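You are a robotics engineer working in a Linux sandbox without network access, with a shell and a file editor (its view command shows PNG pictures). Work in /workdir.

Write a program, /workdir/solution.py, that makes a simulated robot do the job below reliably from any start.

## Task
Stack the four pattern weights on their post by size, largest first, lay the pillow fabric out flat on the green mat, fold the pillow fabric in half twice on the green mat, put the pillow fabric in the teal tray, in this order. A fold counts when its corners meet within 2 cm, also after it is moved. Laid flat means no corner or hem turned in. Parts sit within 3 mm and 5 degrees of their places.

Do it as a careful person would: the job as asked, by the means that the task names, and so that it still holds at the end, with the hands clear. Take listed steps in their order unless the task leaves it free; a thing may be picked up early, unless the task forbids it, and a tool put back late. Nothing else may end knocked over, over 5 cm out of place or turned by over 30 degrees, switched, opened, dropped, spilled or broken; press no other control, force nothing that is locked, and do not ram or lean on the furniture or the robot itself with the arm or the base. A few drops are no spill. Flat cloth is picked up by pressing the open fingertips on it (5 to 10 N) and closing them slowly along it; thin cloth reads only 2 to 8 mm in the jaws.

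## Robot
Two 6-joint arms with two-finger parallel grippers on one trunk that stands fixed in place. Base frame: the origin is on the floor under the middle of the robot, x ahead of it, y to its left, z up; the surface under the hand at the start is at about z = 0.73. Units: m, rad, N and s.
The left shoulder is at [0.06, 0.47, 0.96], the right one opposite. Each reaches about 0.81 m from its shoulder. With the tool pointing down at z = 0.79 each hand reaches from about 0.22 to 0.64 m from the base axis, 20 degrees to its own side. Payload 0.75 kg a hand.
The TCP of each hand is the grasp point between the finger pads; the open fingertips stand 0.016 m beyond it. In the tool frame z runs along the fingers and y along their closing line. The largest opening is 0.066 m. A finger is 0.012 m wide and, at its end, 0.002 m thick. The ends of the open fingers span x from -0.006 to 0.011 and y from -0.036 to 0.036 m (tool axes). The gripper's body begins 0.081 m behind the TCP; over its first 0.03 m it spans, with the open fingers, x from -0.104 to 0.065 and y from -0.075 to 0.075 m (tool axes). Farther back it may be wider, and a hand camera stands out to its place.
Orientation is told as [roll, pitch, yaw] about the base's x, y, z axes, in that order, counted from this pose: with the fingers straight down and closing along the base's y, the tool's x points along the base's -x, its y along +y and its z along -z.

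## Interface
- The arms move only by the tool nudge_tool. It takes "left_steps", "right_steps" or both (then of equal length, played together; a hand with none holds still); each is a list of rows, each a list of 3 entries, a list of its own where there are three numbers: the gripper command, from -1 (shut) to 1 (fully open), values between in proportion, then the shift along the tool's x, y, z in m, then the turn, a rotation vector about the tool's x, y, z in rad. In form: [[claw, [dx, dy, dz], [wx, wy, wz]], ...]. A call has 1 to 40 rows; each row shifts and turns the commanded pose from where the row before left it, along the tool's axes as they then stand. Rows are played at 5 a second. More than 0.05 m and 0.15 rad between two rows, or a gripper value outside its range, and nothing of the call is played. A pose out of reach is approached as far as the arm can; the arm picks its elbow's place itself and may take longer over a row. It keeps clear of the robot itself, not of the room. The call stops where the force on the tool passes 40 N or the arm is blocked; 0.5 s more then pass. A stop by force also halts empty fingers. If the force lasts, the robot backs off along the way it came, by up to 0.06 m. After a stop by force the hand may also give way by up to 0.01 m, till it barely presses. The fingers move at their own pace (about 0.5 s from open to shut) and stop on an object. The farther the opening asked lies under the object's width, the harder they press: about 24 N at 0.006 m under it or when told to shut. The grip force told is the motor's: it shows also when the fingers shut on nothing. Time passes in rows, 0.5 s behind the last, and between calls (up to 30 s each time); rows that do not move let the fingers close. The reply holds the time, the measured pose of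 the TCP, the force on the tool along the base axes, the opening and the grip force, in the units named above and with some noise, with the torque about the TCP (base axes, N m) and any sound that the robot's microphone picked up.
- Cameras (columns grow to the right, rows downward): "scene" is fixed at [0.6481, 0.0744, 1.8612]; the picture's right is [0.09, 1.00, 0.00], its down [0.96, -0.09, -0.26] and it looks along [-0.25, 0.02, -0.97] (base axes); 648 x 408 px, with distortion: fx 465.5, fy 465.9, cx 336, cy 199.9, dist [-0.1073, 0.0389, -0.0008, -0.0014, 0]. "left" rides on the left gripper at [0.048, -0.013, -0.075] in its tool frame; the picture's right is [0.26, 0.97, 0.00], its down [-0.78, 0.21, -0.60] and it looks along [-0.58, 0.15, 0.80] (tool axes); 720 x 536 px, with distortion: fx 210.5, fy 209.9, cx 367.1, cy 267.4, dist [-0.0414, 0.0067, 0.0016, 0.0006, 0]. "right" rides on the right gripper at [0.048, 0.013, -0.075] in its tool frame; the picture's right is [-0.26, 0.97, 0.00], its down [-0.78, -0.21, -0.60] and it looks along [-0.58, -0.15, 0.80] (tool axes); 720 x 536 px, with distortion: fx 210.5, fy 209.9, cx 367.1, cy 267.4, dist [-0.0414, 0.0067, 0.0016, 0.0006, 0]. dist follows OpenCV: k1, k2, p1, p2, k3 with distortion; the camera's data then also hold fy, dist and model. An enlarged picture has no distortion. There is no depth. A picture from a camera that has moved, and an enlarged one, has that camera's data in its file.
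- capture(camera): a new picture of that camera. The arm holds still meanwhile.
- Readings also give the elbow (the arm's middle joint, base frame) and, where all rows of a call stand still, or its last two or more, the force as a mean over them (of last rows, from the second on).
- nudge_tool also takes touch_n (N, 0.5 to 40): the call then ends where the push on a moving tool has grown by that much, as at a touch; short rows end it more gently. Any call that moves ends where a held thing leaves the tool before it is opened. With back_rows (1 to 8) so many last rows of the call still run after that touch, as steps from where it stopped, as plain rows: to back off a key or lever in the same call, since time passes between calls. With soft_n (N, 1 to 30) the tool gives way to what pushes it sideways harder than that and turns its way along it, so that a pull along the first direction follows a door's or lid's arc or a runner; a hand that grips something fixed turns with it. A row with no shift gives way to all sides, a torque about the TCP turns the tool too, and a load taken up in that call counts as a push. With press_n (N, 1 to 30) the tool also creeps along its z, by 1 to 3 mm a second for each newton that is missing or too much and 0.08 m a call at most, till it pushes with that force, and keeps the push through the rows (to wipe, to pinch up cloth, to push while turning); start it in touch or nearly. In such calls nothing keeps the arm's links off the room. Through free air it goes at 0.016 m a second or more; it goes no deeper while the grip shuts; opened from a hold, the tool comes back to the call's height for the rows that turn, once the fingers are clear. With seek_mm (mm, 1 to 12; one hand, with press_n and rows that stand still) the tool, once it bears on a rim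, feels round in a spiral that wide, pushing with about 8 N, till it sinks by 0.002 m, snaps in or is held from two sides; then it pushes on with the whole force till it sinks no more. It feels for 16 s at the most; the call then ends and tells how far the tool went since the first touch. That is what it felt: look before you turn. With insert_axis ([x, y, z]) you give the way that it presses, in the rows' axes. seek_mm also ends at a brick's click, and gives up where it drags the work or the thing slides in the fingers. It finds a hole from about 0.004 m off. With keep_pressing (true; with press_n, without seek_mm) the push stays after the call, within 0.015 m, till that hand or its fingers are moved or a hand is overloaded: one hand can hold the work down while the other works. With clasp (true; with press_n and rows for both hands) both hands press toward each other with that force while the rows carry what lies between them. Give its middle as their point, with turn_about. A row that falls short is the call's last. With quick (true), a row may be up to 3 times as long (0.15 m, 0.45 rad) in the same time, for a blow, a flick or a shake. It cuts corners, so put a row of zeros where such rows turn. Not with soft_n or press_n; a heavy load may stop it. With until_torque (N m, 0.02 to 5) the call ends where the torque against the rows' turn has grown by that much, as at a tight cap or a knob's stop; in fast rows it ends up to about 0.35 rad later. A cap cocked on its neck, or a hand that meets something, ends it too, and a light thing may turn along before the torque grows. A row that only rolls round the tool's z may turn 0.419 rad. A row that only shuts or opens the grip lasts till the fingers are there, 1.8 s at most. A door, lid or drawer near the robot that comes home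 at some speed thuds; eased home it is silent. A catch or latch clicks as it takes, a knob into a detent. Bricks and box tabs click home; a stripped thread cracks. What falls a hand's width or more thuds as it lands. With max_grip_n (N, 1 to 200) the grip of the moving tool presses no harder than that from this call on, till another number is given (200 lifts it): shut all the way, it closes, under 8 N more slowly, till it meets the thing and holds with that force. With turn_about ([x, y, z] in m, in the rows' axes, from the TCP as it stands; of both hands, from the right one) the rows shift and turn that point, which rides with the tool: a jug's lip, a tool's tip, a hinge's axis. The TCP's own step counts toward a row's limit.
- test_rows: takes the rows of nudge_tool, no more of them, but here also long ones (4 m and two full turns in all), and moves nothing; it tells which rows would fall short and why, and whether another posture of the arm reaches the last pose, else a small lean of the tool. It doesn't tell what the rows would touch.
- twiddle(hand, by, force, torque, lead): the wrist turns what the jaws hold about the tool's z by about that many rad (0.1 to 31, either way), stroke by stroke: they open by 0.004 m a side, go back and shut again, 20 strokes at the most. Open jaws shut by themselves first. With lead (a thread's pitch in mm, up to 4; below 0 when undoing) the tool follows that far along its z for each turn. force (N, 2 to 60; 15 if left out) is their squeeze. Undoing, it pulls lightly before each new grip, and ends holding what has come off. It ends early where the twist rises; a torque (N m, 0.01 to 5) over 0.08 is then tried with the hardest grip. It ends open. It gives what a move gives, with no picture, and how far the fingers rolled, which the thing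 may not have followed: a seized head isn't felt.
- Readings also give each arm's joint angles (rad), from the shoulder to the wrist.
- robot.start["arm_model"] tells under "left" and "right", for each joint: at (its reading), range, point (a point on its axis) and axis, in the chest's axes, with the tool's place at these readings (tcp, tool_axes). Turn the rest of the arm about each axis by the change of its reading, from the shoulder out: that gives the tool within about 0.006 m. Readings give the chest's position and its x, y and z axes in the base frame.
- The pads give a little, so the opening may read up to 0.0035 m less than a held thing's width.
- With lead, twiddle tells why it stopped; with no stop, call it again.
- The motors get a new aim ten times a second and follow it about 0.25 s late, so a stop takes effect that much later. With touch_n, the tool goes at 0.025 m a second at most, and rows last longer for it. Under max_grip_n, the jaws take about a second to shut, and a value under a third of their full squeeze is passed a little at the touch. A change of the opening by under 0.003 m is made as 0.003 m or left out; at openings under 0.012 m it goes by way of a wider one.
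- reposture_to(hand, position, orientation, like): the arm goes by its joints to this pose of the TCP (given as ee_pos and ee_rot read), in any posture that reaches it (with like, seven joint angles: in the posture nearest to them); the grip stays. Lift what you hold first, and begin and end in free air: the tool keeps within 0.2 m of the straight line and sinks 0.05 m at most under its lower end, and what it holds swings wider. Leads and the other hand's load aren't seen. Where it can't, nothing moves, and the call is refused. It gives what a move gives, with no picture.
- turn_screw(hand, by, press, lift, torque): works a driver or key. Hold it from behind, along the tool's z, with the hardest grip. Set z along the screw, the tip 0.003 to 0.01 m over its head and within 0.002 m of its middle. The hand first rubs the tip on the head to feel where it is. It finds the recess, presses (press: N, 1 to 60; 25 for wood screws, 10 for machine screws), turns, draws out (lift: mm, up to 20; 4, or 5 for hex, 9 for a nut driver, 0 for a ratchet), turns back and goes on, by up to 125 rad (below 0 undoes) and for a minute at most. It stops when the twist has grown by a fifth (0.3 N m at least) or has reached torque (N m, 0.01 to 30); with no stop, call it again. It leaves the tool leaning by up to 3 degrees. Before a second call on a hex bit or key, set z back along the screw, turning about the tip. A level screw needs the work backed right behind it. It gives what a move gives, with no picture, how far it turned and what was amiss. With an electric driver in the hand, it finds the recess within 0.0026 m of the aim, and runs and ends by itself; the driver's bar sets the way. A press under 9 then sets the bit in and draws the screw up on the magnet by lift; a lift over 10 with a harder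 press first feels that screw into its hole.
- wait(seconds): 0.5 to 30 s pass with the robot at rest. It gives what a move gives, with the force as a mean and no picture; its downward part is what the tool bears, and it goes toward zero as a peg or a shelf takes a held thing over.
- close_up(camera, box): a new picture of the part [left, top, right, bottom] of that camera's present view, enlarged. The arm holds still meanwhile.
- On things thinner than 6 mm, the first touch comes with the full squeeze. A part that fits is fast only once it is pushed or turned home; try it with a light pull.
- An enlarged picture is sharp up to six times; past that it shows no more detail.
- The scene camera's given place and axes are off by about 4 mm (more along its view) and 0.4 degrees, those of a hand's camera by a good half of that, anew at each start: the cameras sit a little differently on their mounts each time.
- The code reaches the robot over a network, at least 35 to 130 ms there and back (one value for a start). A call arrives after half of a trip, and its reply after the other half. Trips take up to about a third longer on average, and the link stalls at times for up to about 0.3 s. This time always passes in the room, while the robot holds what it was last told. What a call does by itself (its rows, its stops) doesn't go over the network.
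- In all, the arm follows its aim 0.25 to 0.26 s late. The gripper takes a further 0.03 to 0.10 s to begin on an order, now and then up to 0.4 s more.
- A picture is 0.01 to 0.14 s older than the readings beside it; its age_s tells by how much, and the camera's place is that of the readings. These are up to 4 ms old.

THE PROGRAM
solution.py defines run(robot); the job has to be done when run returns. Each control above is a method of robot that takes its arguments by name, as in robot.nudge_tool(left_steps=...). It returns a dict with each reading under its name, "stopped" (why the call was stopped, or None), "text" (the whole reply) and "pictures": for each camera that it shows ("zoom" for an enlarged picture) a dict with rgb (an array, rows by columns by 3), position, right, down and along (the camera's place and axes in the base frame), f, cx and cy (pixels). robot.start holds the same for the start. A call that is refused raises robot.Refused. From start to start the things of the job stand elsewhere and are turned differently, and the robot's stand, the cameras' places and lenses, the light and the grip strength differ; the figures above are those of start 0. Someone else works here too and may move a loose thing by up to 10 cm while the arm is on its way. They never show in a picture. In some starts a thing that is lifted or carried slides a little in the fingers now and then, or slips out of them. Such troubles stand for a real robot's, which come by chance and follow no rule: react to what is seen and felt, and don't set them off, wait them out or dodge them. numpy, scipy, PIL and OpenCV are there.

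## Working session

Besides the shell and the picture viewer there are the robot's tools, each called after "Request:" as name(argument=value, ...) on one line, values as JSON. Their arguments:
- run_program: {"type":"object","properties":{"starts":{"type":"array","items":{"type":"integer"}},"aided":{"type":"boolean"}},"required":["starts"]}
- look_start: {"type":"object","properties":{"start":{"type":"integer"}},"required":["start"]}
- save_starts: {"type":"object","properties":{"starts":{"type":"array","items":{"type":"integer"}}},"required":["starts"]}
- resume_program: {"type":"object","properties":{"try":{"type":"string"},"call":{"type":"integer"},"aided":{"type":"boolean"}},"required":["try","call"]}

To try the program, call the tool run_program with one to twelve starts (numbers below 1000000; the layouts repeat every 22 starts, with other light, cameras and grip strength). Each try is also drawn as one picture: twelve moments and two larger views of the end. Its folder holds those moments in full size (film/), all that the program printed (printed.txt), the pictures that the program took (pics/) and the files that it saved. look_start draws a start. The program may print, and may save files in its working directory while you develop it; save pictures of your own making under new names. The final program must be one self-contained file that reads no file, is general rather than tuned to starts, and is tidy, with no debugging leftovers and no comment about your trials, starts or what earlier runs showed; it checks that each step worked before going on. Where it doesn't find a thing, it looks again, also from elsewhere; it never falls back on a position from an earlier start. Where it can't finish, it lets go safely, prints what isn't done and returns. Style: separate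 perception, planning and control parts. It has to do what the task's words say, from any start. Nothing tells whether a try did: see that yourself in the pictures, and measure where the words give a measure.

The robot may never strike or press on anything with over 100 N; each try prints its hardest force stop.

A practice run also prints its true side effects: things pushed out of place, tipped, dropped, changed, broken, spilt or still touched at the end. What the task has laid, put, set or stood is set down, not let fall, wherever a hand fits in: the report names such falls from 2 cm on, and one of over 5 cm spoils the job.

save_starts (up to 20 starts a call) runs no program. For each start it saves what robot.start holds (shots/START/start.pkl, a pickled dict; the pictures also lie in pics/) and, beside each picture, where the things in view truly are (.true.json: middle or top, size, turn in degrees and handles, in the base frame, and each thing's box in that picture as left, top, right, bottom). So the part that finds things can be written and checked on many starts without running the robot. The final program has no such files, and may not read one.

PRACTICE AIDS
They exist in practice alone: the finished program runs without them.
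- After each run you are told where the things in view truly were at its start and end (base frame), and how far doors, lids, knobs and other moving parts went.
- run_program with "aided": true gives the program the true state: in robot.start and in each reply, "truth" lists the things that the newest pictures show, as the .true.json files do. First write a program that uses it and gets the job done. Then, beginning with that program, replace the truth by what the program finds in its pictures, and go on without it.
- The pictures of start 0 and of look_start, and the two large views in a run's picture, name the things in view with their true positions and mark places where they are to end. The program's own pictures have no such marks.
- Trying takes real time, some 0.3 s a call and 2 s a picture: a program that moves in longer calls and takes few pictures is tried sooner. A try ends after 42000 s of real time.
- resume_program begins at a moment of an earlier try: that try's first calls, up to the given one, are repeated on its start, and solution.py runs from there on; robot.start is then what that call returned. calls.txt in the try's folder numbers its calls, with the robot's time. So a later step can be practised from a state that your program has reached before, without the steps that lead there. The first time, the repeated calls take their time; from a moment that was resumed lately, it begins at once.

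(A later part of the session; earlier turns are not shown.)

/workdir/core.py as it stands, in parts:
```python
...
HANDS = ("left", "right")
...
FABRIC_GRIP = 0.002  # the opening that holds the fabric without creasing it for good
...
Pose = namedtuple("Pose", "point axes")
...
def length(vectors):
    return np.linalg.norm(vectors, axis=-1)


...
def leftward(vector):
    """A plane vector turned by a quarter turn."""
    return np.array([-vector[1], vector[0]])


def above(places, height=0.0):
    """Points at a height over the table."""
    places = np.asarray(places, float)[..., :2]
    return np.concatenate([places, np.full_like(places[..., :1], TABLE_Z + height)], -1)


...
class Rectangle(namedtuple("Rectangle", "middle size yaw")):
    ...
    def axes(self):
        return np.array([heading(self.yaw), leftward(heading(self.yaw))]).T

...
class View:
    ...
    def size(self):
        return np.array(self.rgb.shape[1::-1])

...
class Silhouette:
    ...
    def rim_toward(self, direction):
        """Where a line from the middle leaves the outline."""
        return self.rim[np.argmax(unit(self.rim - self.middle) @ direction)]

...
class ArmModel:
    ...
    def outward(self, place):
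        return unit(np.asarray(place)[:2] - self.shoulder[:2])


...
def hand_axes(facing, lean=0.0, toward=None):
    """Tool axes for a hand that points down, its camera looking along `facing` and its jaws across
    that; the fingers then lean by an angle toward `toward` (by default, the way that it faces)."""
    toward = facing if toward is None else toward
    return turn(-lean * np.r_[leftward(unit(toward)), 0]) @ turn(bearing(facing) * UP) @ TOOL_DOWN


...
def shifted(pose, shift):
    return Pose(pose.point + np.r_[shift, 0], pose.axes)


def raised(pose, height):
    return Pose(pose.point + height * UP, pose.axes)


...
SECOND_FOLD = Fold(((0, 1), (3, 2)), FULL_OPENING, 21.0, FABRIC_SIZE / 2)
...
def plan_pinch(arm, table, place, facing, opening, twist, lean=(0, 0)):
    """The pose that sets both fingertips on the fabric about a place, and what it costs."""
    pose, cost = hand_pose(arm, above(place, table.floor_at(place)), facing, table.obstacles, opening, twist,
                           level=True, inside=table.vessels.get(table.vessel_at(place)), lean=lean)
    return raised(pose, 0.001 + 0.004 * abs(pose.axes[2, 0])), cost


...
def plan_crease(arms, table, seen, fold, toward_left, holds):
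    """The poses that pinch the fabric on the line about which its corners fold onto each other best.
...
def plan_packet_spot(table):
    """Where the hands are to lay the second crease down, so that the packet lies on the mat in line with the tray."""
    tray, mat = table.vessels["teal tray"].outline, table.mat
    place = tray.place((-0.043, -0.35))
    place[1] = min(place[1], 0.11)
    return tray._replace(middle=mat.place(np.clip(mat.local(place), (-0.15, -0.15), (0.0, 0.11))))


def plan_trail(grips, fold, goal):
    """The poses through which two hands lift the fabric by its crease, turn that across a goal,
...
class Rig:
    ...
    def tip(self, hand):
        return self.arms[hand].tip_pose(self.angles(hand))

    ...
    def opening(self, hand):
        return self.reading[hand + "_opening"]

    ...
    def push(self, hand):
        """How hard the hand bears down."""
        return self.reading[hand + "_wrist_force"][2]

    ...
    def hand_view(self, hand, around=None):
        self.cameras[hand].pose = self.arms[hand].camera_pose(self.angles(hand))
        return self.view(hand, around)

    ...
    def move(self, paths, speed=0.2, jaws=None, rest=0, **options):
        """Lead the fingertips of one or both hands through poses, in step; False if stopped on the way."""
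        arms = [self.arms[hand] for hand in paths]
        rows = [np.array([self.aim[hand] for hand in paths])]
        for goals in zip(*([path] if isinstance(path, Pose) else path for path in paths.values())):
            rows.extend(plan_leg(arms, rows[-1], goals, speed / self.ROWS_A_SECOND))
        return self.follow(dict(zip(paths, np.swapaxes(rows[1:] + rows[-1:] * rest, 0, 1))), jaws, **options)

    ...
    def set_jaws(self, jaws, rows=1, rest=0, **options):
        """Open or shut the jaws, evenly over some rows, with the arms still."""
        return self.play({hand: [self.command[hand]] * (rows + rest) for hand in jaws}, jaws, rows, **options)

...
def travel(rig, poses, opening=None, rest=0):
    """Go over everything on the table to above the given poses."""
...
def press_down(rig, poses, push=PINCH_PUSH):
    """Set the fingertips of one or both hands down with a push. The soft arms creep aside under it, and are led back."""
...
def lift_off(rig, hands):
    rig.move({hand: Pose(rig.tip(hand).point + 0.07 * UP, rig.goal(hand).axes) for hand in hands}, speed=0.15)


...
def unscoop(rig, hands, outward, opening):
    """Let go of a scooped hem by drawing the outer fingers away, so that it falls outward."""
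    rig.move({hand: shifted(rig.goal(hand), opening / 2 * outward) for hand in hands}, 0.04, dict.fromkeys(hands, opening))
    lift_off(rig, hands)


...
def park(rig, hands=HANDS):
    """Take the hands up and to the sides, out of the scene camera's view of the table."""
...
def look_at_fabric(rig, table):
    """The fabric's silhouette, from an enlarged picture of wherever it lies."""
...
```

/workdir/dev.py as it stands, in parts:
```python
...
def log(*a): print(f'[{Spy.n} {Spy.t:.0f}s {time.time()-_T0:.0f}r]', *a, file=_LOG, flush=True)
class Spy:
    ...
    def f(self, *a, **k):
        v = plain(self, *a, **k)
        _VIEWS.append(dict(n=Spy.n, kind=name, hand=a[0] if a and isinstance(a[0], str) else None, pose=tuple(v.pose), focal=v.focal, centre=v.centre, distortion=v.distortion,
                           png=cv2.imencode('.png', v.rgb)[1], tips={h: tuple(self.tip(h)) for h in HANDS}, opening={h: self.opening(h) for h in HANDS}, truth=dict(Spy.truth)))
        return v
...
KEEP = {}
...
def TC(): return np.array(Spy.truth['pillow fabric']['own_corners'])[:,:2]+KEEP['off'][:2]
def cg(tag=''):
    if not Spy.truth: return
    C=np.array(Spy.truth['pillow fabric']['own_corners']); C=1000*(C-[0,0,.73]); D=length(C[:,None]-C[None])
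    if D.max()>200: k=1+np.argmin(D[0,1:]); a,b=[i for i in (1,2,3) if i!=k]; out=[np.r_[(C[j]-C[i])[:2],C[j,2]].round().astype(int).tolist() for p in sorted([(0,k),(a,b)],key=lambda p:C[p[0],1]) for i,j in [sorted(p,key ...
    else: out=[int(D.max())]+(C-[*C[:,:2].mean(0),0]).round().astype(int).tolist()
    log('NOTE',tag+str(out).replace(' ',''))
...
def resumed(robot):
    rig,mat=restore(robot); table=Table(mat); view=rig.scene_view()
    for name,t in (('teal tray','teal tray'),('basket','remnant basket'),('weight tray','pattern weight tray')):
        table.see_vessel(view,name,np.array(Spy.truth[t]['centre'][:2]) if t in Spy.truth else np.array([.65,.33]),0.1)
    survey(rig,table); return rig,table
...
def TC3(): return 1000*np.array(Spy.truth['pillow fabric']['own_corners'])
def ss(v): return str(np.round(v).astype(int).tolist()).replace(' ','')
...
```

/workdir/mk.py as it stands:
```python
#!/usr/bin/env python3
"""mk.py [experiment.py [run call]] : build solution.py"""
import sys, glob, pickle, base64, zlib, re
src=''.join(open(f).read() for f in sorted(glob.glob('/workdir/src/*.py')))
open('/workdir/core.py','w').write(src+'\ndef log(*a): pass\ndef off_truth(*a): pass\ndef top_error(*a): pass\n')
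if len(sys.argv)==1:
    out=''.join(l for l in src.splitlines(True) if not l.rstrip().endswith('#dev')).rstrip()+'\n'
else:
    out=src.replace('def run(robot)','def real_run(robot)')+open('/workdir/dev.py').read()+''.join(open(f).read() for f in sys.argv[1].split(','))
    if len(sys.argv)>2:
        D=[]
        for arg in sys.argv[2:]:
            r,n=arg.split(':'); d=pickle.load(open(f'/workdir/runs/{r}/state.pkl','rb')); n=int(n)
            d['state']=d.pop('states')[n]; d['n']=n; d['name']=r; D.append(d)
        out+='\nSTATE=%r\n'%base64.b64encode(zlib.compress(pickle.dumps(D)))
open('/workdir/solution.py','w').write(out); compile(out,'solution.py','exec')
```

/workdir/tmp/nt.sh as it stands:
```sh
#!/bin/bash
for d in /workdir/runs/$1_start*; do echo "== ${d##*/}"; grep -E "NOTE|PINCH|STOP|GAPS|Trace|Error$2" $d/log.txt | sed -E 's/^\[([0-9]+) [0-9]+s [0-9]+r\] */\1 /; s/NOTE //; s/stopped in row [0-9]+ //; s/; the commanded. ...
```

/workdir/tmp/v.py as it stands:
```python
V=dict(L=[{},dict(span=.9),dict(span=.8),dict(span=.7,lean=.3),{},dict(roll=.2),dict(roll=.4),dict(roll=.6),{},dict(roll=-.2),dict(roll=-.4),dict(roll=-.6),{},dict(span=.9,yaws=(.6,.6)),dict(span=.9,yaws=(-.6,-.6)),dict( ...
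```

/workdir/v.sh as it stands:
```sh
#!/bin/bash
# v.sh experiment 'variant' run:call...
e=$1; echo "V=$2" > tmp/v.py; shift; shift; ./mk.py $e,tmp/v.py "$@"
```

```bash
cd /workdir; tmp/nt.sh 074 | tr '|' '\n'
```

```text
== 074_start7
146 up [-7,13,-7][-24,20,-1]
147 {} [-5,13,-5][-21,22,3] 303
148 {span:0.9} [0,14,-4][-26,21,0] 303
149 {span:0.8} [1,12,-5][-26,13,0] 300
150 {span:0.7,lean:0.3} [-1,5,-9][-30,-21,4] 251
151 {} [-2,13,-5][-20,21,2] 304
152 {roll:0.2} [-1,14,-2][-21,19,6] 306
153 {roll:0.4} [-1,15,0][-19,16,9] 306
154 {roll:0.6} [-31,27,12][-15,12,10] 291
155 {} [-4,13,-5][-22,23,2] 303
156 {roll:-0.2} [-4,13,-7][-28,21,-2] 302
157 {roll:-0.4} [-4,13,-9][-26,26,-6] 294
158 {roll:-0.6} [-5,11,-11][-36,43,-9] 262
159 {} [-3,15,-4][-17,22,2] 305
160 {span:0.9,yaws:(0.6,0.6)} [-1,15,-2][-41,16,-1] 305
161 {span:0.9,yaws:(-0.6,-0.6)} [1,16,-4][-15,22,3] 303
162 {span:0.85,yaws:(0.6,-0.6)} [-3,17,-2][-18,22,2] 304
163 {} [-3,14,-4][-21,24,3] 304
164 {lean:0.3} [-1,12,-7][-31,17,3] 304
165 {lean:-0.15} [-3,15,-4][-17,24,4] 304
166 {span:1.02} [-6,14,-5][-20,21,3] 304
167 {} [-2,16,-4][-22,24,3] 304
```

```bash
cd /workdir; for s in 2 3 5 7 9 10 11 12; do echo "== $s"; grep -E "GAPS|FLAT|FOLD|MISHAP|relay|stretch|NOTE [ox]{4}" runs/069_start$s/log.txt | sed -E 's/^\[([0-9]+) [0-9]+s [0-9]+r\] */\1 /; s/NOTE //; s/GAPS //; s/, /,/g' | tail -n +3 | head -24 | tr '\n' '|'; echo; done
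```

```text
== 2
107 [411,300,418,292,534,483]|107 xxoo 17 9|107 relay 1|150 [431,301,415,289,539,491]|150 oxoo 3 -7|150 relay -1|188 [430,301,428,299,537,509]|188 oooo 6 10|188 FLAT 247|188 [430,301,428,299,537,509]|200 [416,309,418,301,513,520]|212 [430,308,428,304,534,519]|224 [418,309,423,304,518,521]|235 [418,310,426,306,524,520]|257 FOLD[[-12,11,10],[1,-9,1]]|295 FOLD[45,[25,5,3],[-1,0,5],[-16,-15,1],[-7,10,3]]|311 FOLD[48,[16,4,5],[-5,6,9],[-21,-13,32],[11,2,5]]|
== 3
101 [419,311,437,305,544,509]|101 xooo 20 19|101 stretch 1 3|113 [437,311,439,311,547,527]|113 oooo 10 5|113 FLAT 144|113 [437,311,439,311,547,527]|126 [438,311,438,310,544,529]|139 [438,310,438,311,544,530]|152 [438,310,438,310,545,529]|164 [436,312,437,311,542,530]|177 MISHAP a crease is out of reach|181 [438,311,436,310,543,530]|181 oooo 10 -5|181 relay -1|215 [423,308,439,307,536,522]|215 oooo 8 16|215 FLAT 278|215 [423,308,439,307,536,522]|228 [428,310,439,312,537,529]|241 [429,311,438,312,538,529]|254 [430,310,439,311,539,529]|267 [429,311,438,311,538,529]|280 MISHAP a crease is out of reach|
== 5
98 [419,309,438,290,539,506]|98 xooo 21 21|98 stretch 1 3|111 [432,311,436,307,535,531]|111 oooo 9 19|111 FLAT 152|111 [432,311,436,307,535,531]|122 [429,312,433,309,533,529]|130 MISHAP a hand was stopped on its way|139 [370,197,14,311,298,196]|139 xxxx 14 8|227 MISHAP no corner of the fabric hangs free|236 [284,136,275,147,419,139]|236 xxxx 21 16|
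== 7
96 [418,313,434,297,542,505]|96 oooo 17 19|96 stretch 1 3|109 [428,312,435,306,534,528]|109 oooo 12 13|109 FLAT 152|109 [428,312,435,306,534,528]|121 [428,314,435,308,537,526]|134 [430,312,435,308,535,529]|156 FOLD[[0,16,1],[-2,-14,2]]|191 FOLD[40,[12,-9,1],[-18,-5,2],[-8,-4,1],[14,18,1]]|207 FOLD[44,[11,-8,5],[-13,-3,10],[-13,-12,16],[14,22,5]]|
== 9
97 [416,308,432,307,542,505]|97 oooo 15 18|97 stretch 1 3|110 [435,311,437,308,540,530]|110 oooo 9 15|110 FLAT 150|110 [435,311,437,308,540,530]|122 [434,312,436,308,539,530]|135 [434,311,437,307,539,529]|148 [434,311,437,307,539,529]|159 [434,311,435,308,538,530]|171 MISHAP a crease is out of reach|175 [433,311,436,307,538,530]|175 oooo 11 -3|175 FLAT 236|175 [433,311,436,307,538,530]|187 [433,311,437,307,537,530]|198 [434,311,437,308,539,530]|210 [434,310,436,308,537,530]|223 [431,311,437,308,536,530]|236 MISHAP a crease is out of reach|240 [430,310,436,307,535,529]|240 oooo 17 -29|240 relay -1|
== 10
101 [407,312,434,304,538,504]|101 xooo 24 23|101 stretch 1 3|114 [429,311,436,308,536,528]|114 oooo 12 12|114 FLAT 144|114 [429,311,436,308,536,528]|125 [432,311,435,308,537,529]|135 [426,310,432,307,531,527]|145 [420,310,433,307,529,523]|157 [424,309,431,308,528,525]|168 MISHAP a hand was stopped on its way|177 [105,305,93,298,337,296]|177 xxxx 11 69|
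== 11
118 [397,298,434,304,542,484]|118 xoox 14 21|118 relay 1|157 [416,297,431,310,547,493]|157 ooox 6 1|157 relay 1|198 [414,293,425,247,500,497]|198 xoox 7 11|198 stretch 1 2|211 [413,298,432,246,502,501]|211 xoox 7 9|211 relay 1|249 [410,299,431,234,503,490]|249 xoox 11 -2|249 relay 1|285 [422,295,425,306,540,497]|285 ooox 8 11|
== 12
97 [390,297,435,303,537,480]|97 xoox 20 3|97 relay 1|140 [417,298,435,306,545,498]|140 ooox 8 21|140 relay 1|177 [418,295,430,307,540,499]|177 ooox 8 28|177 relay 1|216 [419,299,429,308,543,499]|216 ooox 8 20|216 relay 1|257 [418,299,434,308,547,498]|257 ooox 6 20|
```

```bash
cd /workdir; cat > e43.py <<'EOF'
def main(robot):
    rig,table=resumed(robot); log('NOTE',V); seen=look_at_fabric(rig,table); arm=rig.arms['left']; cg('start')
    for T in V['L']:
        ahead,way=seen.box.axes.T
        place=seen.rim_toward(way)-(T.get('flap',-0.005)+0.033)*way+T.get('aside',0)*ahead
        pose=plan_pinch(arm,table,place,ahead,0.066,0.0)[0]
        travel(rig,{'left':pose},0.066); press_down(rig,{'left':pose},T.get('push',21.)); rig.set_jaws({'left':FABRIC_GRIP},rows=8)
        rig.move({'left':raised(pose,0.012)},speed=0.05,rest=2); log('PINCHED left',rig.opening('left')); rig.hand_view('left')
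        at=lambda y,z: Pose(above(np.array([0.42,y]),z),hand_axes(np.array([1.,0.])))
        rig.move({'left':[at(place[1]-0.05,0.12),at(-0.08,0.24)]},speed=0.12,rest=3); cg('hang'); rig.hand_view('left')
        rig.move({'left':[at(-0.09,0.2),at(-0.03,0.17),at(0.07,0.08),at(0.12,0.02),at(0.15,0.008)]},speed=0.1,rest=1); cg('down')
        unscoop(rig,['left'],np.array([0,1.]),0.05); park(rig); seen=look_at_fabric(rig,table); cg('END')
EOF
./v.sh e43.py 'dict(L=[dict(aside=0.01),dict(aside=0.025)])' 069_start9:368 066_start8:203
```

```text
(no output)
```

Request:
resume_program(try="069_start9", call=368, aided=true)

```text
start 9: the program ran to its end; ended at 560 s after 37 calls; force stops 0; side effects: none; picture: runs/075_start9/film.png
truly, at the start (base frame, m): weight post middle [0.588, -0.411, 0.772], turned -172.0 degrees; large pattern weight middle [0.381, -0.424, 0.744], turned 70.0 degrees; medium pattern weight middle [0.339, -0.336, 0.744], turned -109.0 degrees; small pattern weight middle [0.313, -0.41, 0.744], turned -109.0 degrees; tiny pattern weight middle [0.429, -0.358, 0.744], turned -109.0 degrees; pillow fabric middle [0.633, 0.353, 0.753], its own corners [[0.741, 0.412, 0.745], [0.577, 0.468, 0.739], [0.514, 0.306, 0.739], [0.706, 0.242, 0.747]], 27% lying open; green mat top [0.475, -0.025, 0.73], turned 90.0 degrees; fabric tray top [0.367, 0.395, 0.734], turned -91.0 degrees; pattern weight tray middle [0.37, -0.387, 0.736], turned -109.0 degrees
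truly, at the end (base frame, m): weight post middle [0.588, -0.411, 0.772], turned -172.0 degrees; large pattern weight middle [0.381, -0.424, 0.744], turned 70.0 degrees; medium pattern weight middle [0.339, -0.336, 0.744], turned -109.0 degrees; small pattern weight middle [0.313, -0.41, 0.744], turned -109.0 degrees; tiny pattern weight middle [0.429, -0.358, 0.744], turned -109.0 degrees; pillow fabric middle [0.399, 0.097, 0.739], its own corners [[0.481, -0.009, 0.734], [0.449, -0.003, 0.733], [0.483, -0.008, 0.731], [0.446, 0.0, 0.732]], 26% lying open; green mat top [0.475, -0.025, 0.73], turned 90.0 degrees; fabric tray top [0.367, 0.395, 0.734], turned -91.0 degrees; pattern weight tray middle [0.37, -0.387, 0.736], turned -109.0 degrees; teal tray middle [0.367, 0.395, 0.75], turned -91.0 degrees
```

Request:
resume_program(try="066_start8", call=203, aided=true)

```text
start 8: the program ran to its end; ended at 346 s after 36 calls; force stops 0; side effects: none; picture: runs/076_start8/film.png
truly, at the start (base frame, m): weight post middle [0.56, -0.364, 0.772], turned -36.0 degrees; large pattern weight middle [0.422, -0.431, 0.744], turned -90.0 degrees; medium pattern weight middle [0.329, -0.364, 0.744], turned -90.0 degrees; small pattern weight middle [0.329, -0.442, 0.744], turned -90.0 degrees; tiny pattern weight middle [0.407, -0.353, 0.744], turned -172.0 degrees; pillow fabric middle [0.647, 0.311, 0.753], its own corners [[0.718, 0.412, 0.745], [0.546, 0.39, 0.739], [0.56, 0.217, 0.739], [0.761, 0.244, 0.747]], 28% lying open; green mat top [0.475, -0.025, 0.73], turned 90.0 degrees; fabric tray top [0.398, 0.363, 0.734], turned -87.0 degrees; pattern weight tray middle [0.375, -0.401, 0.736], turned -90.0 degrees
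truly, at the end (base frame, m): weight post middle [0.56, -0.364, 0.772], turned -36.0 degrees; large pattern weight middle [0.422, -0.431, 0.744], turned -90.0 degrees; medium pattern weight middle [0.329, -0.364, 0.744], turned -90.0 degrees; small pattern weight middle [0.329, -0.442, 0.744], turned -90.0 degrees; tiny pattern weight middle [0.407, -0.353, 0.744], turned -172.0 degrees; pillow fabric middle [0.388, 0.105, 0.738], its own corners [[0.478, 0.01, 0.731], [0.467, 0.021, 0.734], [0.466, 0.004, 0.731], [0.469, 0.013, 0.731]], 25% lying open; green mat top [0.475, -0.025, 0.73], turned 90.0 degrees; fabric tray top [0.398, 0.363, 0.734], turned -87.0 degrees; teal tray middle [0.398, 0.363, 0.75], turned -87.0 degrees; pattern weight tray middle [0.375, -0.401, 0.736], turned -90.0 degrees
```

```bash
cd /workdir; tmp/nt.sh 075; tmp/nt.sh 076; R=0.2 python3 tmp/hv.py 075 4 9:369-450 076:8:204-300
```

```text
== 075_start9
370 {'L': [{'aside': 0.01}, {'aside': 0.025}]}|372 start[34,[8,-10,3],[-18,-6,2],[0,0,1],[10,16,1]]|379 Pl0.0043|381 hang[29,[10,-9,49],[-6,-4,66],[-6,8,39],[2,6,65]]|383 down[28,[8,-11,2],[-7,7,4],[-6,-12,1],[4,15,1]]|388 END[28,[8,-11,2],[-7,7,4],[-6,-12,1],[4,15,1]]|396 Pl0.0039|398 hang[40,[11,2,79],[-14,-8,88],[19,6,69],[-15,-1,82]]|400 down[39,[15,-5,4],[-18,1,4],[20,-3,1],[-18,6,2]]|405 END[37,[16,-4,4],[-16,2,3],[18,-3,1],[-19,5,2]]|
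== 076_start8
205 {'L': [{'aside': 0.01}, {'aside': 0.025}]}|207 start[19,[6,-6,1],[-12,-2,3],[0,0,1],[5,8,1]]|214 Pl0.0039|216 hang[47,[6,-8,58],[-10,-18,77],[0,10,40],[4,17,58]]|218 down[25,[6,0,1],[-1,12,4],[-4,-14,1],[0,2,1]]|223 END[25,[5,-1,1],[-1,12,4],[-5,-13,1],[0,3,1]]|230 Pl0.0044|232 hang[30,[9,-7,97],[-7,-6,104],[-2,5,76],[1,9,95]]|234 down[15,[8,-2,1],[-4,8,4],[-3,-8,1],[-1,2,1]]|239 END[17,[8,-2,1],[-3,9,4],[-4,-8,1],[-1,1,1]]|
```

View /workdir/tmp/a.png

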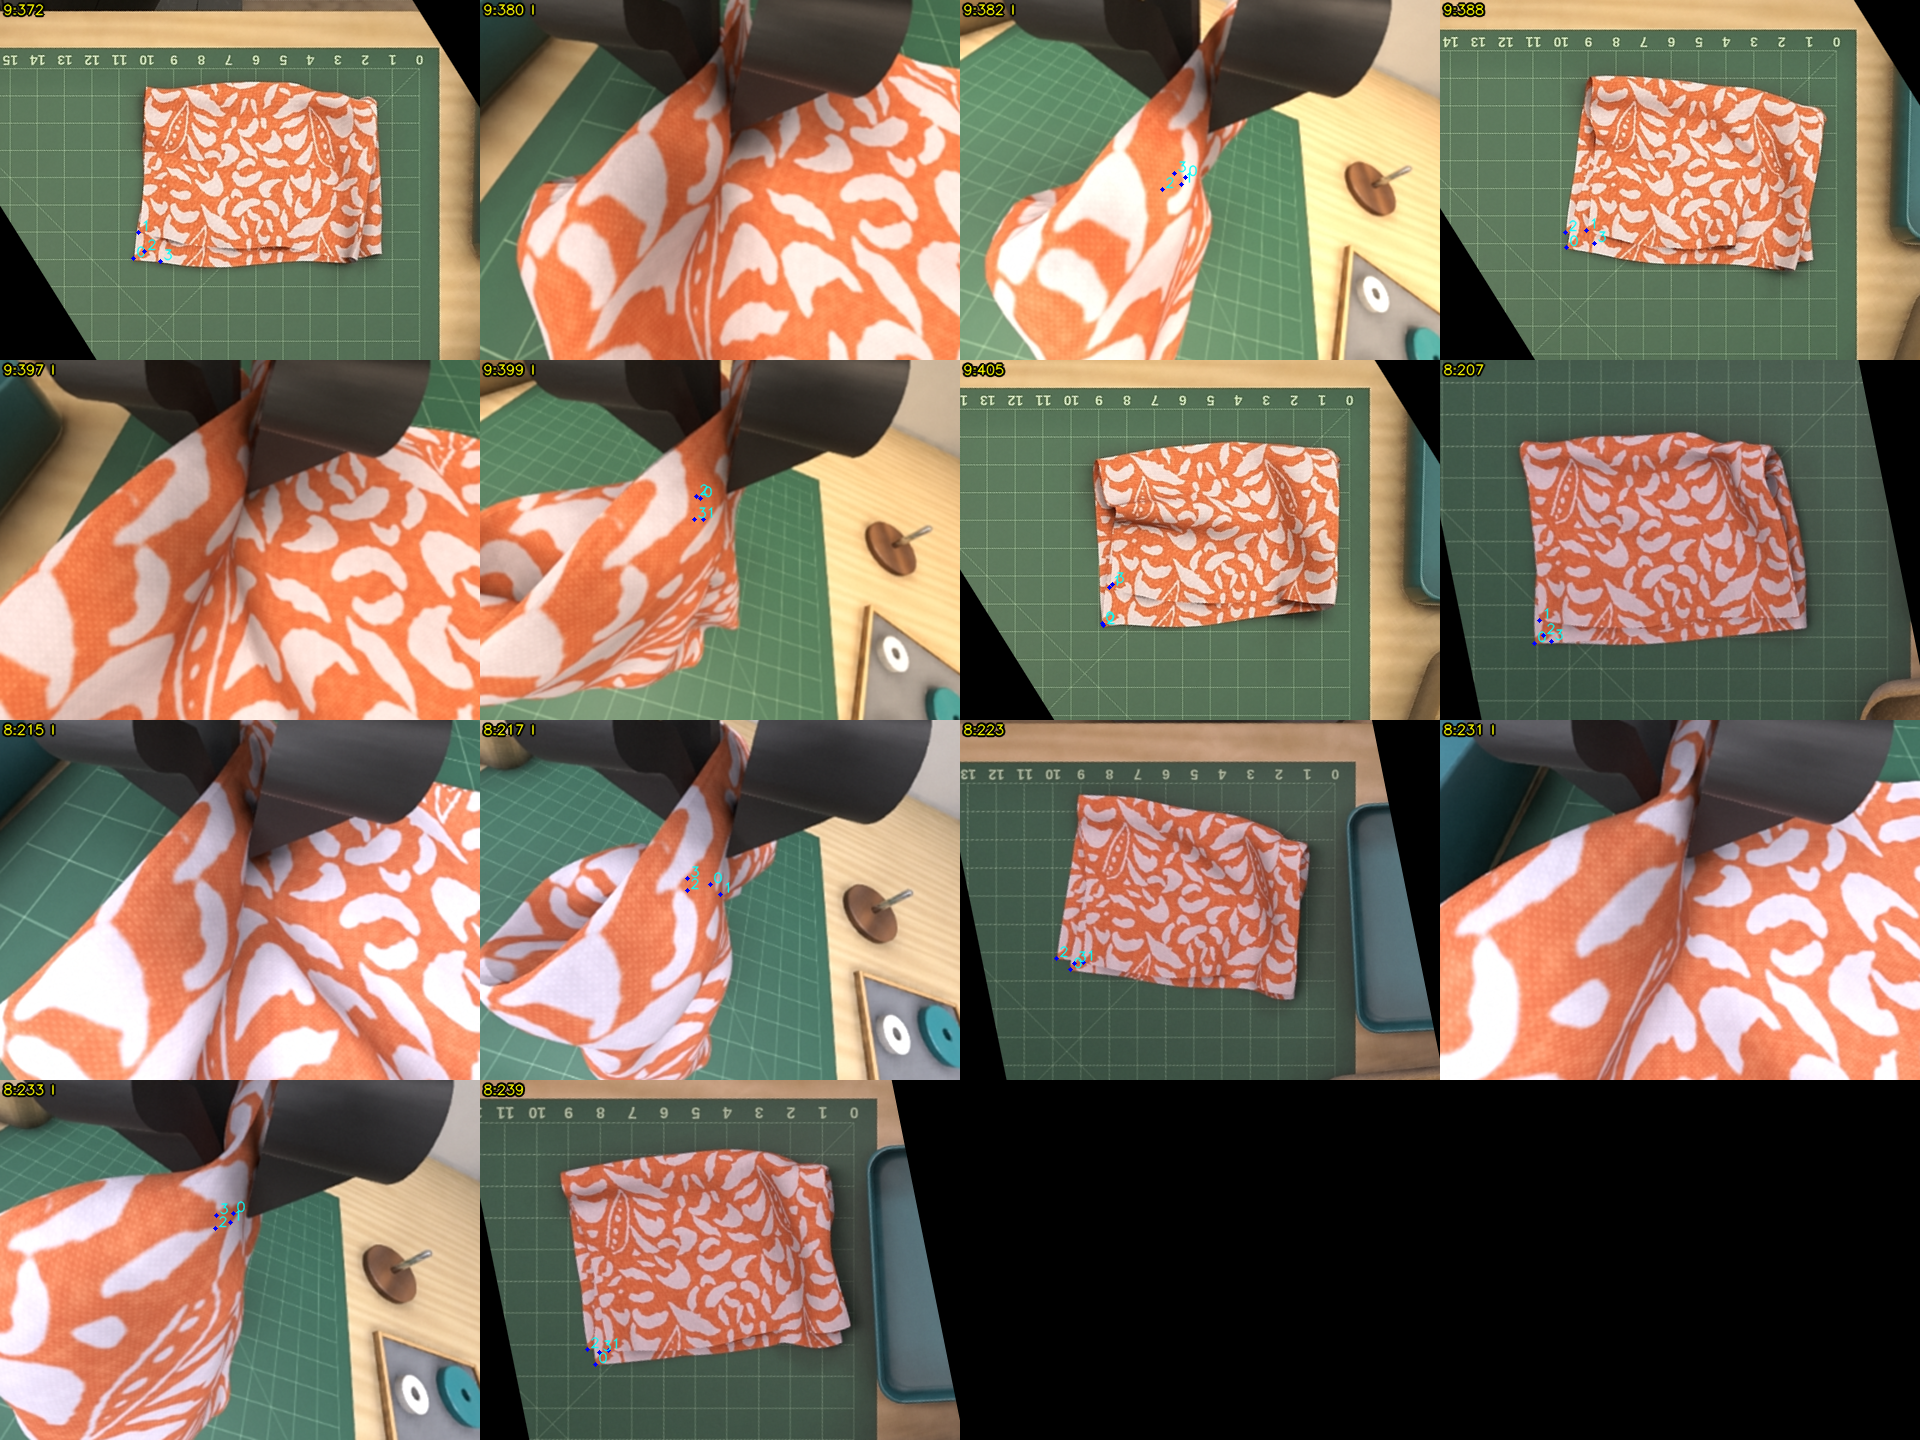

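```bash
cd /workdir; cat > e44.py <<'EOF'
def rad(rig):
    C=TC3(); r=length(C-1000*(rig.tip('right').point-KEEP['off'])); return ss([r[0]-r[1],r[3]-r[2],(r[0]+r[1]-r[2]-r[3])/2])
def main(robot):
    rig,table=resumed(robot); log('NOTE',str(V).replace("'",'').replace(' ','')); seen=look_at_fabric(rig,table); globals()['CREASE_BIAS']=V.get('bias',0.002)
    (li,ll,lw,lp),(ri,rl,rw,rp)=V['l'],V.get('r',(25,.5,66,21))
    grips=plan_crease(rig.arms,table,seen,SECOND_FOLD,(0,1),{'left':(li/1000,ll),'right':(ri/1000,rl)})
    travel(rig,grips,0.066); rig.set_jaws({'left':lw/1000,'right':rw/1000})
    if lp==rp: press_down(rig,grips,lp)
    else: press_down(rig,{'left':grips['left']},lp); press_down(rig,{'right':grips['right']},rp)
    out=[rad(rig)]
    for hs in V.get('order',[HANDS]): rig.set_jaws(dict.fromkeys(hs,V.get('grip',2)/1000),rows=7)
    out.append(rad(rig))
    for z in (0.012,0.07):
        rig.move({h:raised(g,z) for h,g in grips.items()},speed=0.06,rest=2); out.append(rad(rig)+'%.1f/%.1f'%tuple(1000*rig.opening(h) for h in HANDS))
    rig.hand_view('left')
    goal=plan_packet_spot(table); up,down=plan_trail(grips,SECOND_FOLD,goal)
    rig.move(up,speed=0.12,rest=2); out.append(rad(rig)); log('NOTE',*out); cg('hang'); rig.hand_view('left'); rig.hand_view('right')
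    rig.move(down,speed=0.12,rest=2); cg('down')
    unscoop(rig,HANDS,-goal.axes[:,0],0.03); park(rig); look_at_fabric(rig,table); cg('F2')
EOF
./v.sh e44.py 'dict(l=(11,0.,66,21))' 069_start9:347
```

```text
(no output)
```

Request:
resume_program(try="069_start9", call=347, aided=true)

```text
start 9: the program ran to its end; ended at 511 s after 24 calls; force stops 0; side effects: none; picture: runs/077_start9/film.png
truly, at the start (base frame, m): weight post middle [0.588, -0.411, 0.772], turned -172.0 degrees; large pattern weight middle [0.381, -0.424, 0.744], turned 70.0 degrees; medium pattern weight middle [0.339, -0.336, 0.744], turned -109.0 degrees; small pattern weight middle [0.313, -0.41, 0.744], turned -109.0 degrees; tiny pattern weight middle [0.429, -0.358, 0.744], turned -109.0 degrees; pillow fabric middle [0.633, 0.353, 0.753], its own corners [[0.741, 0.412, 0.745], [0.577, 0.468, 0.739], [0.514, 0.306, 0.739], [0.706, 0.242, 0.747]], 27% lying open; green mat top [0.475, -0.025, 0.73], turned 90.0 degrees; fabric tray top [0.367, 0.395, 0.734], turned -91.0 degrees; pattern weight tray middle [0.37, -0.387, 0.736], turned -109.0 degrees
truly, at the end (base frame, m): weight post middle [0.588, -0.411, 0.772], turned -172.0 degrees; large pattern weight middle [0.381, -0.424, 0.744], turned 70.0 degrees; medium pattern weight middle [0.339, -0.336, 0.744], turned -109.0 degrees; small pattern weight middle [0.313, -0.41, 0.744], turned -109.0 degrees; tiny pattern weight middle [0.429, -0.358, 0.744], turned -109.0 degrees; pillow fabric middle [0.375, 0.046, 0.737], its own corners [[0.464, -0.054, 0.731], [0.446, -0.053, 0.732], [0.451, -0.049, 0.731], [0.462, -0.039, 0.731]], 26% lying open; green mat top [0.475, -0.025,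 0.73], turned 90.0 degrees; fabric tray top [0.367, 0.395, 0.734], turned -91.0 degrees; teal tray middle [0.367, 0.395, 0.75], turned -91.0 degrees; pattern weight tray middle [0.37, -0.387, 0.736], turned -109.0 degrees
```

```bash
cd /workdir; ./v.sh e44.py 'dict(l=(11,0.,66,21))' 069_start7:169
```

```text
(no output)
```

Request:
resume_program(try="069_start7", call=169, aided=true)

```text
start 7: the program ran to its end; ended at 277 s after 24 calls; force stops 0; side effects: none; picture: runs/078_start7/film.png
truly, at the start (base frame, m): weight post middle [0.573, -0.366, 0.772], turned 131.0 degrees; large pattern weight middle [0.403, -0.447, 0.744], turned -94.0 degrees; medium pattern weight middle [0.324, -0.37, 0.744], turned 111.0 degrees; small pattern weight middle [0.325, -0.443, 0.744], turned 1.0 degrees; tiny pattern weight middle [0.408, -0.371, 0.744], turned -94.0 degrees; pillow fabric middle [0.65, 0.318, 0.753], its own corners [[0.746, 0.395, 0.745], [0.574, 0.422, 0.739], [0.54, 0.251, 0.739], [0.741, 0.222, 0.747]], 27% lying open; green mat top [0.475, -0.025, 0.73], turned 90.0 degrees; fabric tray top [0.394, 0.366, 0.734], turned -94.0 degrees; pattern weight tray middle [0.358, -0.414, 0.736], turned -94.0 degrees; teal tray middle [0.394, 0.366, 0.75], turned -94.0 degrees; remnant basket middle [0.65, 0.315, 0.76], turned -100.0 degrees
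truly, at the end (base frame, m): weight post middle [0.573, -0.366, 0.772], turned 131.0 degrees; large pattern weight middle [0.403, -0.447, 0.744], turned -94.0 degrees; medium pattern weight middle [0.324, -0.37, 0.744], turned 111.0 degrees; small pattern weight middle [0.325, -0.443, 0.744], turned 1.0 degrees; tiny pattern weight middle [0.408, -0.371, 0.744], turned -94.0 degrees; pillow fabric middle [0.388, 0.01, 0.737], its own corners [[0.456, -0.112, 0.731], [0.439, -0.107, 0.732], [0.428, -0.099, 0.731], [0.43, -0.086, 0.731]], 26% lying open; green mat top [0.475, -0.025, 0.73], turned 90.0 degrees; fabric tray top [0.394, 0.366, 0.734], turned -94.0 degrees; teal tray middle [0.394, 0.366, 0.75], turned -94.0 degrees; pattern weight tray middle [0.358, -0.414, 0.736], turned -94.0 degrees
```

```bash
cd /workdir; ./v.sh e44.py 'dict(l=(11,0.,44,12))' 069_start9:347
```

```text
(no output)
```

Request:
resume_program(try="069_start9", call=347, aided=true)

```text
start 9: the program ran to its end; ended at 516 s after 31 calls; force stops 0; side effects: none; picture: runs/079_start9/film.png
truly, at the start (base frame, m): weight post middle [0.588, -0.411, 0.772], turned -172.0 degrees; large pattern weight middle [0.381, -0.424, 0.744], turned 70.0 degrees; medium pattern weight middle [0.339, -0.336, 0.744], turned -109.0 degrees; small pattern weight middle [0.313, -0.41, 0.744], turned -109.0 degrees; tiny pattern weight middle [0.429, -0.358, 0.744], turned -109.0 degrees; pillow fabric middle [0.633, 0.353, 0.753], its own corners [[0.741, 0.412, 0.745], [0.577, 0.468, 0.739], [0.514, 0.306, 0.739], [0.706, 0.242, 0.747]], 27% lying open; green mat top [0.475, -0.025, 0.73], turned 90.0 degrees; fabric tray top [0.367, 0.395, 0.734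], turned -91.0 degrees; pattern weight tray middle [0.37, -0.387, 0.736], turned -109.0 degrees
truly, at the end (base frame, m): weight post middle [0.588, -0.411, 0.772], turned -172.0 degrees; large pattern weight middle [0.381, -0.424, 0.744], turned 70.0 degrees; medium pattern weight middle [0.339, -0.336, 0.744], turned -109.0 degrees; small pattern weight middle [0.313, -0.41, 0.744], turned -109.0 degrees; tiny pattern weight middle [0.429, -0.358, 0.744], turned -109.0 degrees; pillow fabric middle [0.387, 0.03, 0.738], its own corners [[0.459, -0.084, 0.733], [0.436, -0.081, 0.734], [0.434, -0.077, 0.732], [0.431, -0.068, 0.73]], 26% lying open; green mat top [0.475, -0.025, 0.73], turned 90.0 degrees; fabric tray top [0.367, 0.395, 0.734], turned -91.0 degrees; pattern weight tray middle [0.37, -0.387, 0.736], turned -109.0 degrees; teal tray middle [0.367, 0.395, 0.75], turned -91.0 degrees
```

```bash
cd /workdir; for n in 077 078 079; do tmp/nt.sh $n; done; R=0.2 python3 tmp/hv.py 077 4 9:353-450 078:7:175-300 079:9:353-450
```

```text
== 077_start9
349 {l:(11,0.0,66,21)}|363 [10,-11,2] [14,-6,0] [17,-4,-8]3.5/3.1 [14,-3,-14]3.5/3.1 [22,7,-9]|363 hang[36,[16,0,12],[13,3,34],[-13,-6,17],[-15,3,10]]|366 down[21,[8,-5,2],[-10,-3,2],[-5,-2,1],[7,10,1]]|371 F2[21,[8,-5,1],[-10,-4,2],[-5,0,1],[6,10,1]]|
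== 078_start7
171 {l:(11,0.0,66,21)}|185 [14,-16,9] [16,-14,-2] [15,-13,-7]2.3/3.4 [15,-8,-9]2.3/3.4 [23,0,-12]|185 hang[27,[1,-7,5],[6,-3,28],[-6,2,4],[0,7,4]]|188 down[35,[18,-10,1],[-3,-8,1],[-9,2,1],[-7,15,1]]|193 F2[36,[18,-11,1],[1,-6,2],[-10,2,1],[-8,15,1]]|
== 079_start9
349 {l:(11,0.0,44,12)}|364 STOP (left hand): LT|370 [10,-12,2] [16,-9,1] [18,-8,-9]2.3/3.1 [16,-1,-7]2.3/3.1 [29,0,-16]|370 hang[50,[21,-6,16],[17,-5,45],[-19,6,12],[-18,5,12]]|373 down[30,[18,-6,5],[-6,-4,3],[-4,0,2],[-8,10,0]]|378 F2[32,[19,-6,3],[-4,-4,4],[-6,0,2],[-9,10,0]]|
```

View /workdir/tmp/a.png

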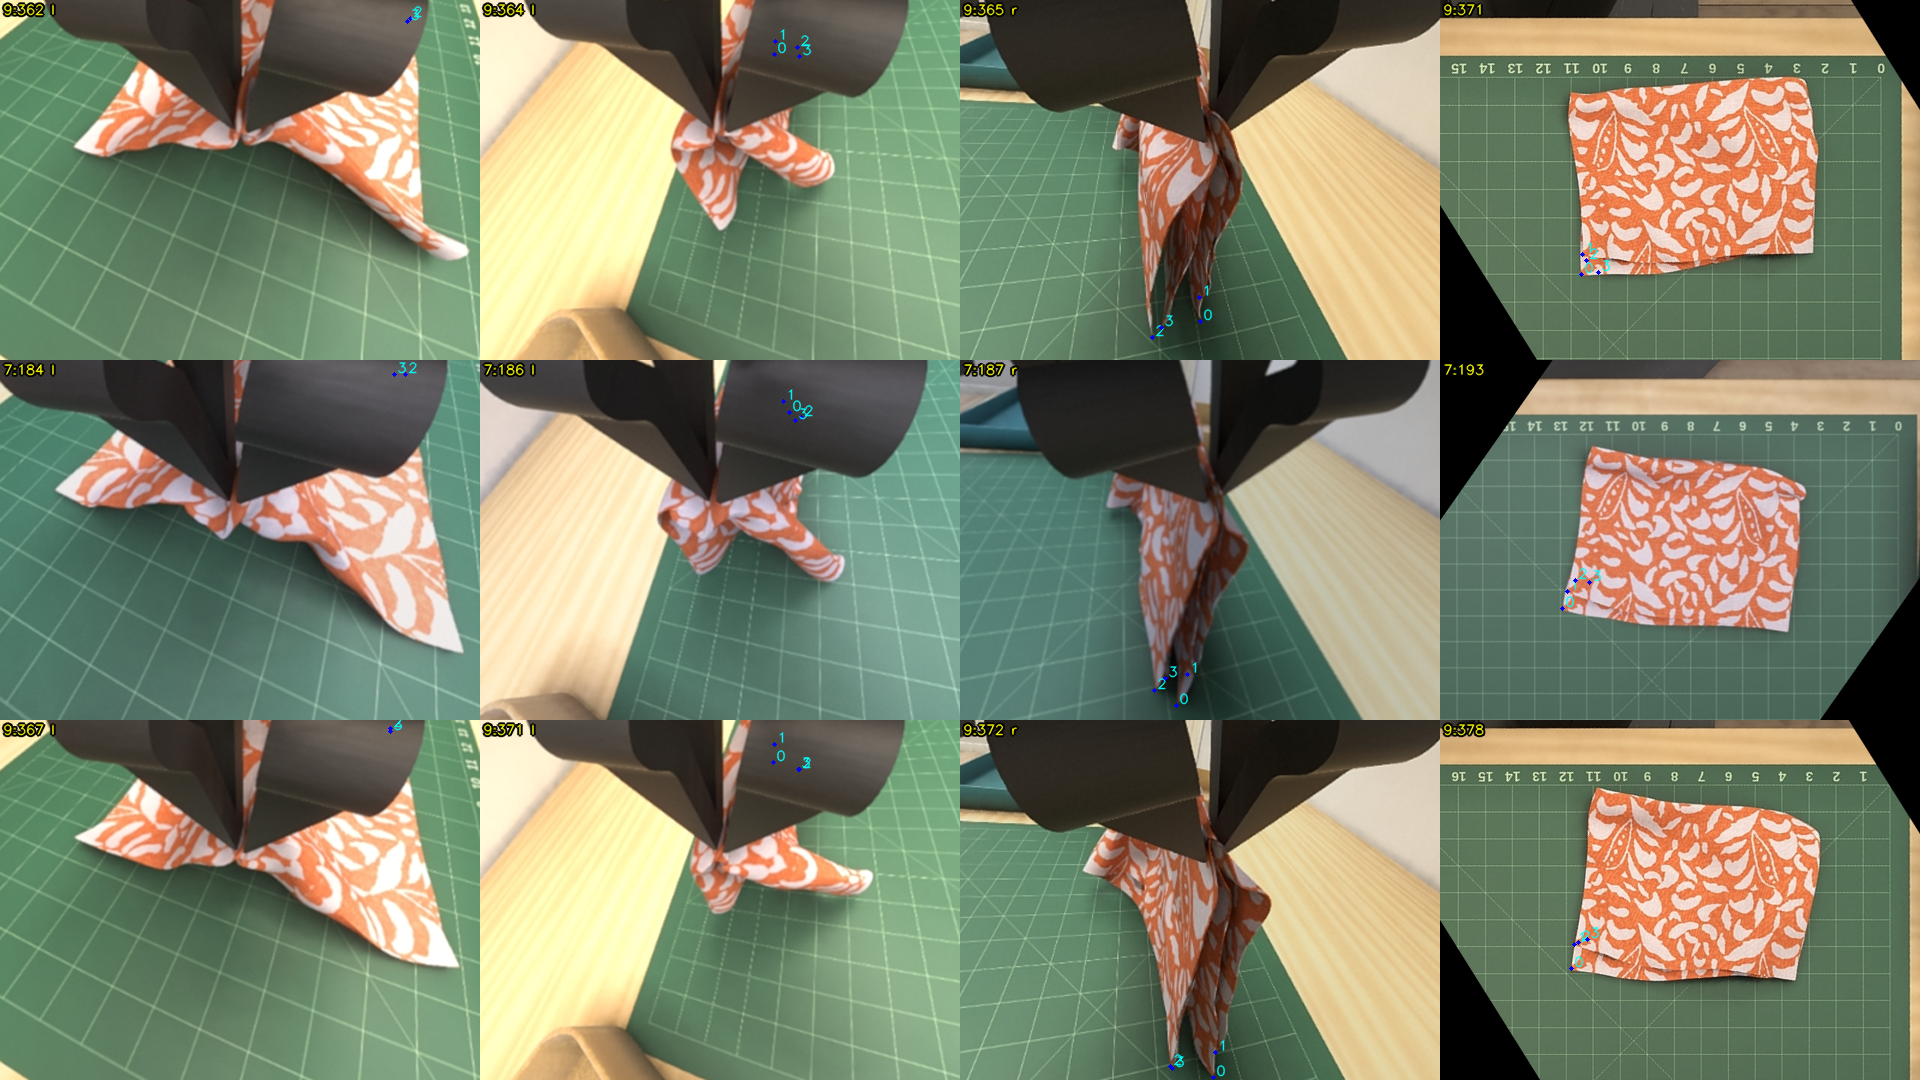

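```bash
cd /workdir; cat > e45.py <<'EOF'
def slide(rig,table,h,hold,way,gap,by,push,times=1):
    arm=rig.arms[h]; f=leftward(way); f=f*np.sign(f@arm.outward(hold))
    pose=plan_pinch(arm,table,hold-(gap/2+0.001)*way,f,gap,0.0)[0]
    travel(rig,{h:pose},gap); rig.move({h:raised(pose,0.02)},rest=2); press_down(rig,{h:raised(pose,0.003)},push); cg('on'); rig.hand_view(h)
    rig.move({h:shifted(rig.goal(h),by/2*way)},speed=0.01,jaws={h:gap-by},rest=3); cg('sl%.0f,%.0fN'%(1000*rig.opening(h),rig.push(h))); rig.hand_view(h)
    lift_off(rig,[h]); cg('off'); rig.hand_view(h)
def main(robot):
    rig,table=resumed(robot); log('NOTE',str(V).replace("'",'').replace(' ','')); seen=look_at_fabric(rig,table); cg('start')
    for T in V.get('S',[]):
        ahead,left=seen.box.axes.T; C=TC(); out=C[np.argmax(C@ahead)]; hold=out-0.003*ahead+((C[1]-out)@left+T['in']/1000)*left
        by=min((hold-C[1])@ahead-0.002,0.016)
        if by>0.004: slide(rig,table,'right',hold,ahead,(hold-C[1])@ahead+T['back']/1000,by,T['push'])
    if 'T' in V:
        T=V['T']; park(rig); seen=look_at_fabric(rig,table); arm=rig.arms['left']; ahead,way=seen.box.axes.T; tray=table.vessels['teal tray'].outline
        pose=plan_pinch(arm,table,seen.rim_toward(way)-T['in']/1000*way,-way,0.066,0.0)[0]
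        travel(rig,{'left':pose},0.066); press_down(rig,{'left':pose},21.); rig.set_jaws({'left':FABRIC_GRIP},rows=8)
        rig.move({'left':raised(pose,0.03)},speed=0.05,rest=2); log('PINCHED left',rig.opening('left')); rig.hand_view('left'); cg('up')
        for seg in [[(-0.05,0.075),(0.03,0.07)],[(0.1,0.045),(0.225,0.03)]]:
            rig.move({"left": [Pose(above(tray.place((0,past-tray.size[1]/2)), height), hand_axes(-tray.axes[:,1])) for past, height in seg]}, speed=0.08,rest=1); cg()
        rig.hand_view('left')
        press_down(rig,{'left':Pose(above(rig.goal('left').point,0.008),rig.goal('left').axes)},12.); rig.set_jaws({'left':0.066},rows=6); lift_off(rig,['left'])
    park(rig); look_at_fabric(rig,table); cg('END')
EOF
./v.sh e45.py "dict(S=[{'in':18,'back':12,'push':12},{'in':25,'back':12,'push':18}],T={'in':12})" 077_start9:371
```

```text
(no output)
```

Request:
resume_program(try="077_start9", call=371, aided=true)

```text
start 9: the program ran to its end; ended at 569 s after 48 calls; force stops 0; side effects: none; picture: runs/080_start9/film.png
truly, at the start (base frame, m): weight post middle [0.588, -0.411, 0.772], turned -172.0 degrees; large pattern weight middle [0.381, -0.424, 0.744], turned 70.0 degrees; medium pattern weight middle [0.339, -0.336, 0.744], turned -109.0 degrees; small pattern weight middle [0.313, -0.41, 0.744], turned -109.0 degrees; tiny pattern weight middle [0.429, -0.358, 0.744], turned -109.0 degrees; pillow fabric middle [0.633, 0.353, 0.753], its own corners [[0.741, 0.412, 0.745], [0.577, 0.468, 0.739], [0.514, 0.306, 0.739], [0.706, 0.242, 0.747]], 27% lying open; green mat top [0.475, -0.025, 0.73], turned 90.0 degrees; fabric tray top [0.367, 0.395, 0.734], turned -91.0 degrees; pattern weight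 tray middle [0.37, -0.387, 0.736], turned -109.0 degrees
truly, at the end (base frame, m): weight post middle [0.588, -0.411, 0.772], turned -172.0 degrees; large pattern weight middle [0.381, -0.424, 0.744], turned 70.0 degrees; medium pattern weight middle [0.339, -0.336, 0.744], turned -109.0 degrees; small pattern weight middle [0.313, -0.41, 0.744], turned -109.0 degrees; tiny pattern weight middle [0.429, -0.358, 0.744], turned -109.0 degrees; pillow fabric middle [0.368, 0.392, 0.741], its own corners [[0.458, 0.298, 0.737], [0.446, 0.312, 0.737], [0.44, 0.284, 0.735], [0.451, 0.305, 0.735]], 24% lying open; green mat top [0.475, -0.025, 0.73], turned 90.0 degrees; fabric tray top [0.367, 0.395, 0.734], turned -91.0 degrees; teal tray middle [0.367, 0.395, 0.75], turned -91.0 degrees; pattern weight tray middle [0.37, -0.387, 0.736], turned -109.0 degrees
```

```bash
cd /workdir; tmp/nt.sh 080; R=0.2 python3 tmp/hv.py 080 4 9:377-480
```

```text
== 080_start9
373 {S:[{in:18,back:12,push:12},{in:25,back:12,push:18}],T:{in:12}}|375 start[21,[8,-5,1],[-10,-4,2],[-5,0,1],[6,10,1]]|381 on[20,[8,-6,4],[-9,-4,4],[-5,-1,0],[6,10,1]]|383 sl14,12N[17,[7,-6,0],[-8,-3,3],[-4,-1,0],[4,10,0]]|385 off[21,[8,-6,1],[-8,-5,2],[-4,0,1],[4,12,1]]|392 on[22,[9,-6,4],[-9,-5,4],[-5,0,0],[5,12,1]]|394 sl12,14N[23,[9,-5,8],[-11,-6,4],[-4,-1,0],[5,11,1]]|396 off[24,[10,-6,3],[-9,-7,2],[-5,0,1],[5,13,1]]|408 Pl0.0035|409 up[20,[11,-5,4],[-9,-2,3],[-5,-5,1],[4,12,1]]|410 [20,[10,-5,3],[-10,0,3],[-6,-5,1],[5,11,1]]|411 [26,[8,-2,7],[-4,10,8],[-8,-16,5],[4,6,5]]|419 END[28,[9,-2,7],[-3,12,7],[-9,-16,5],[2,5,5]]|
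```

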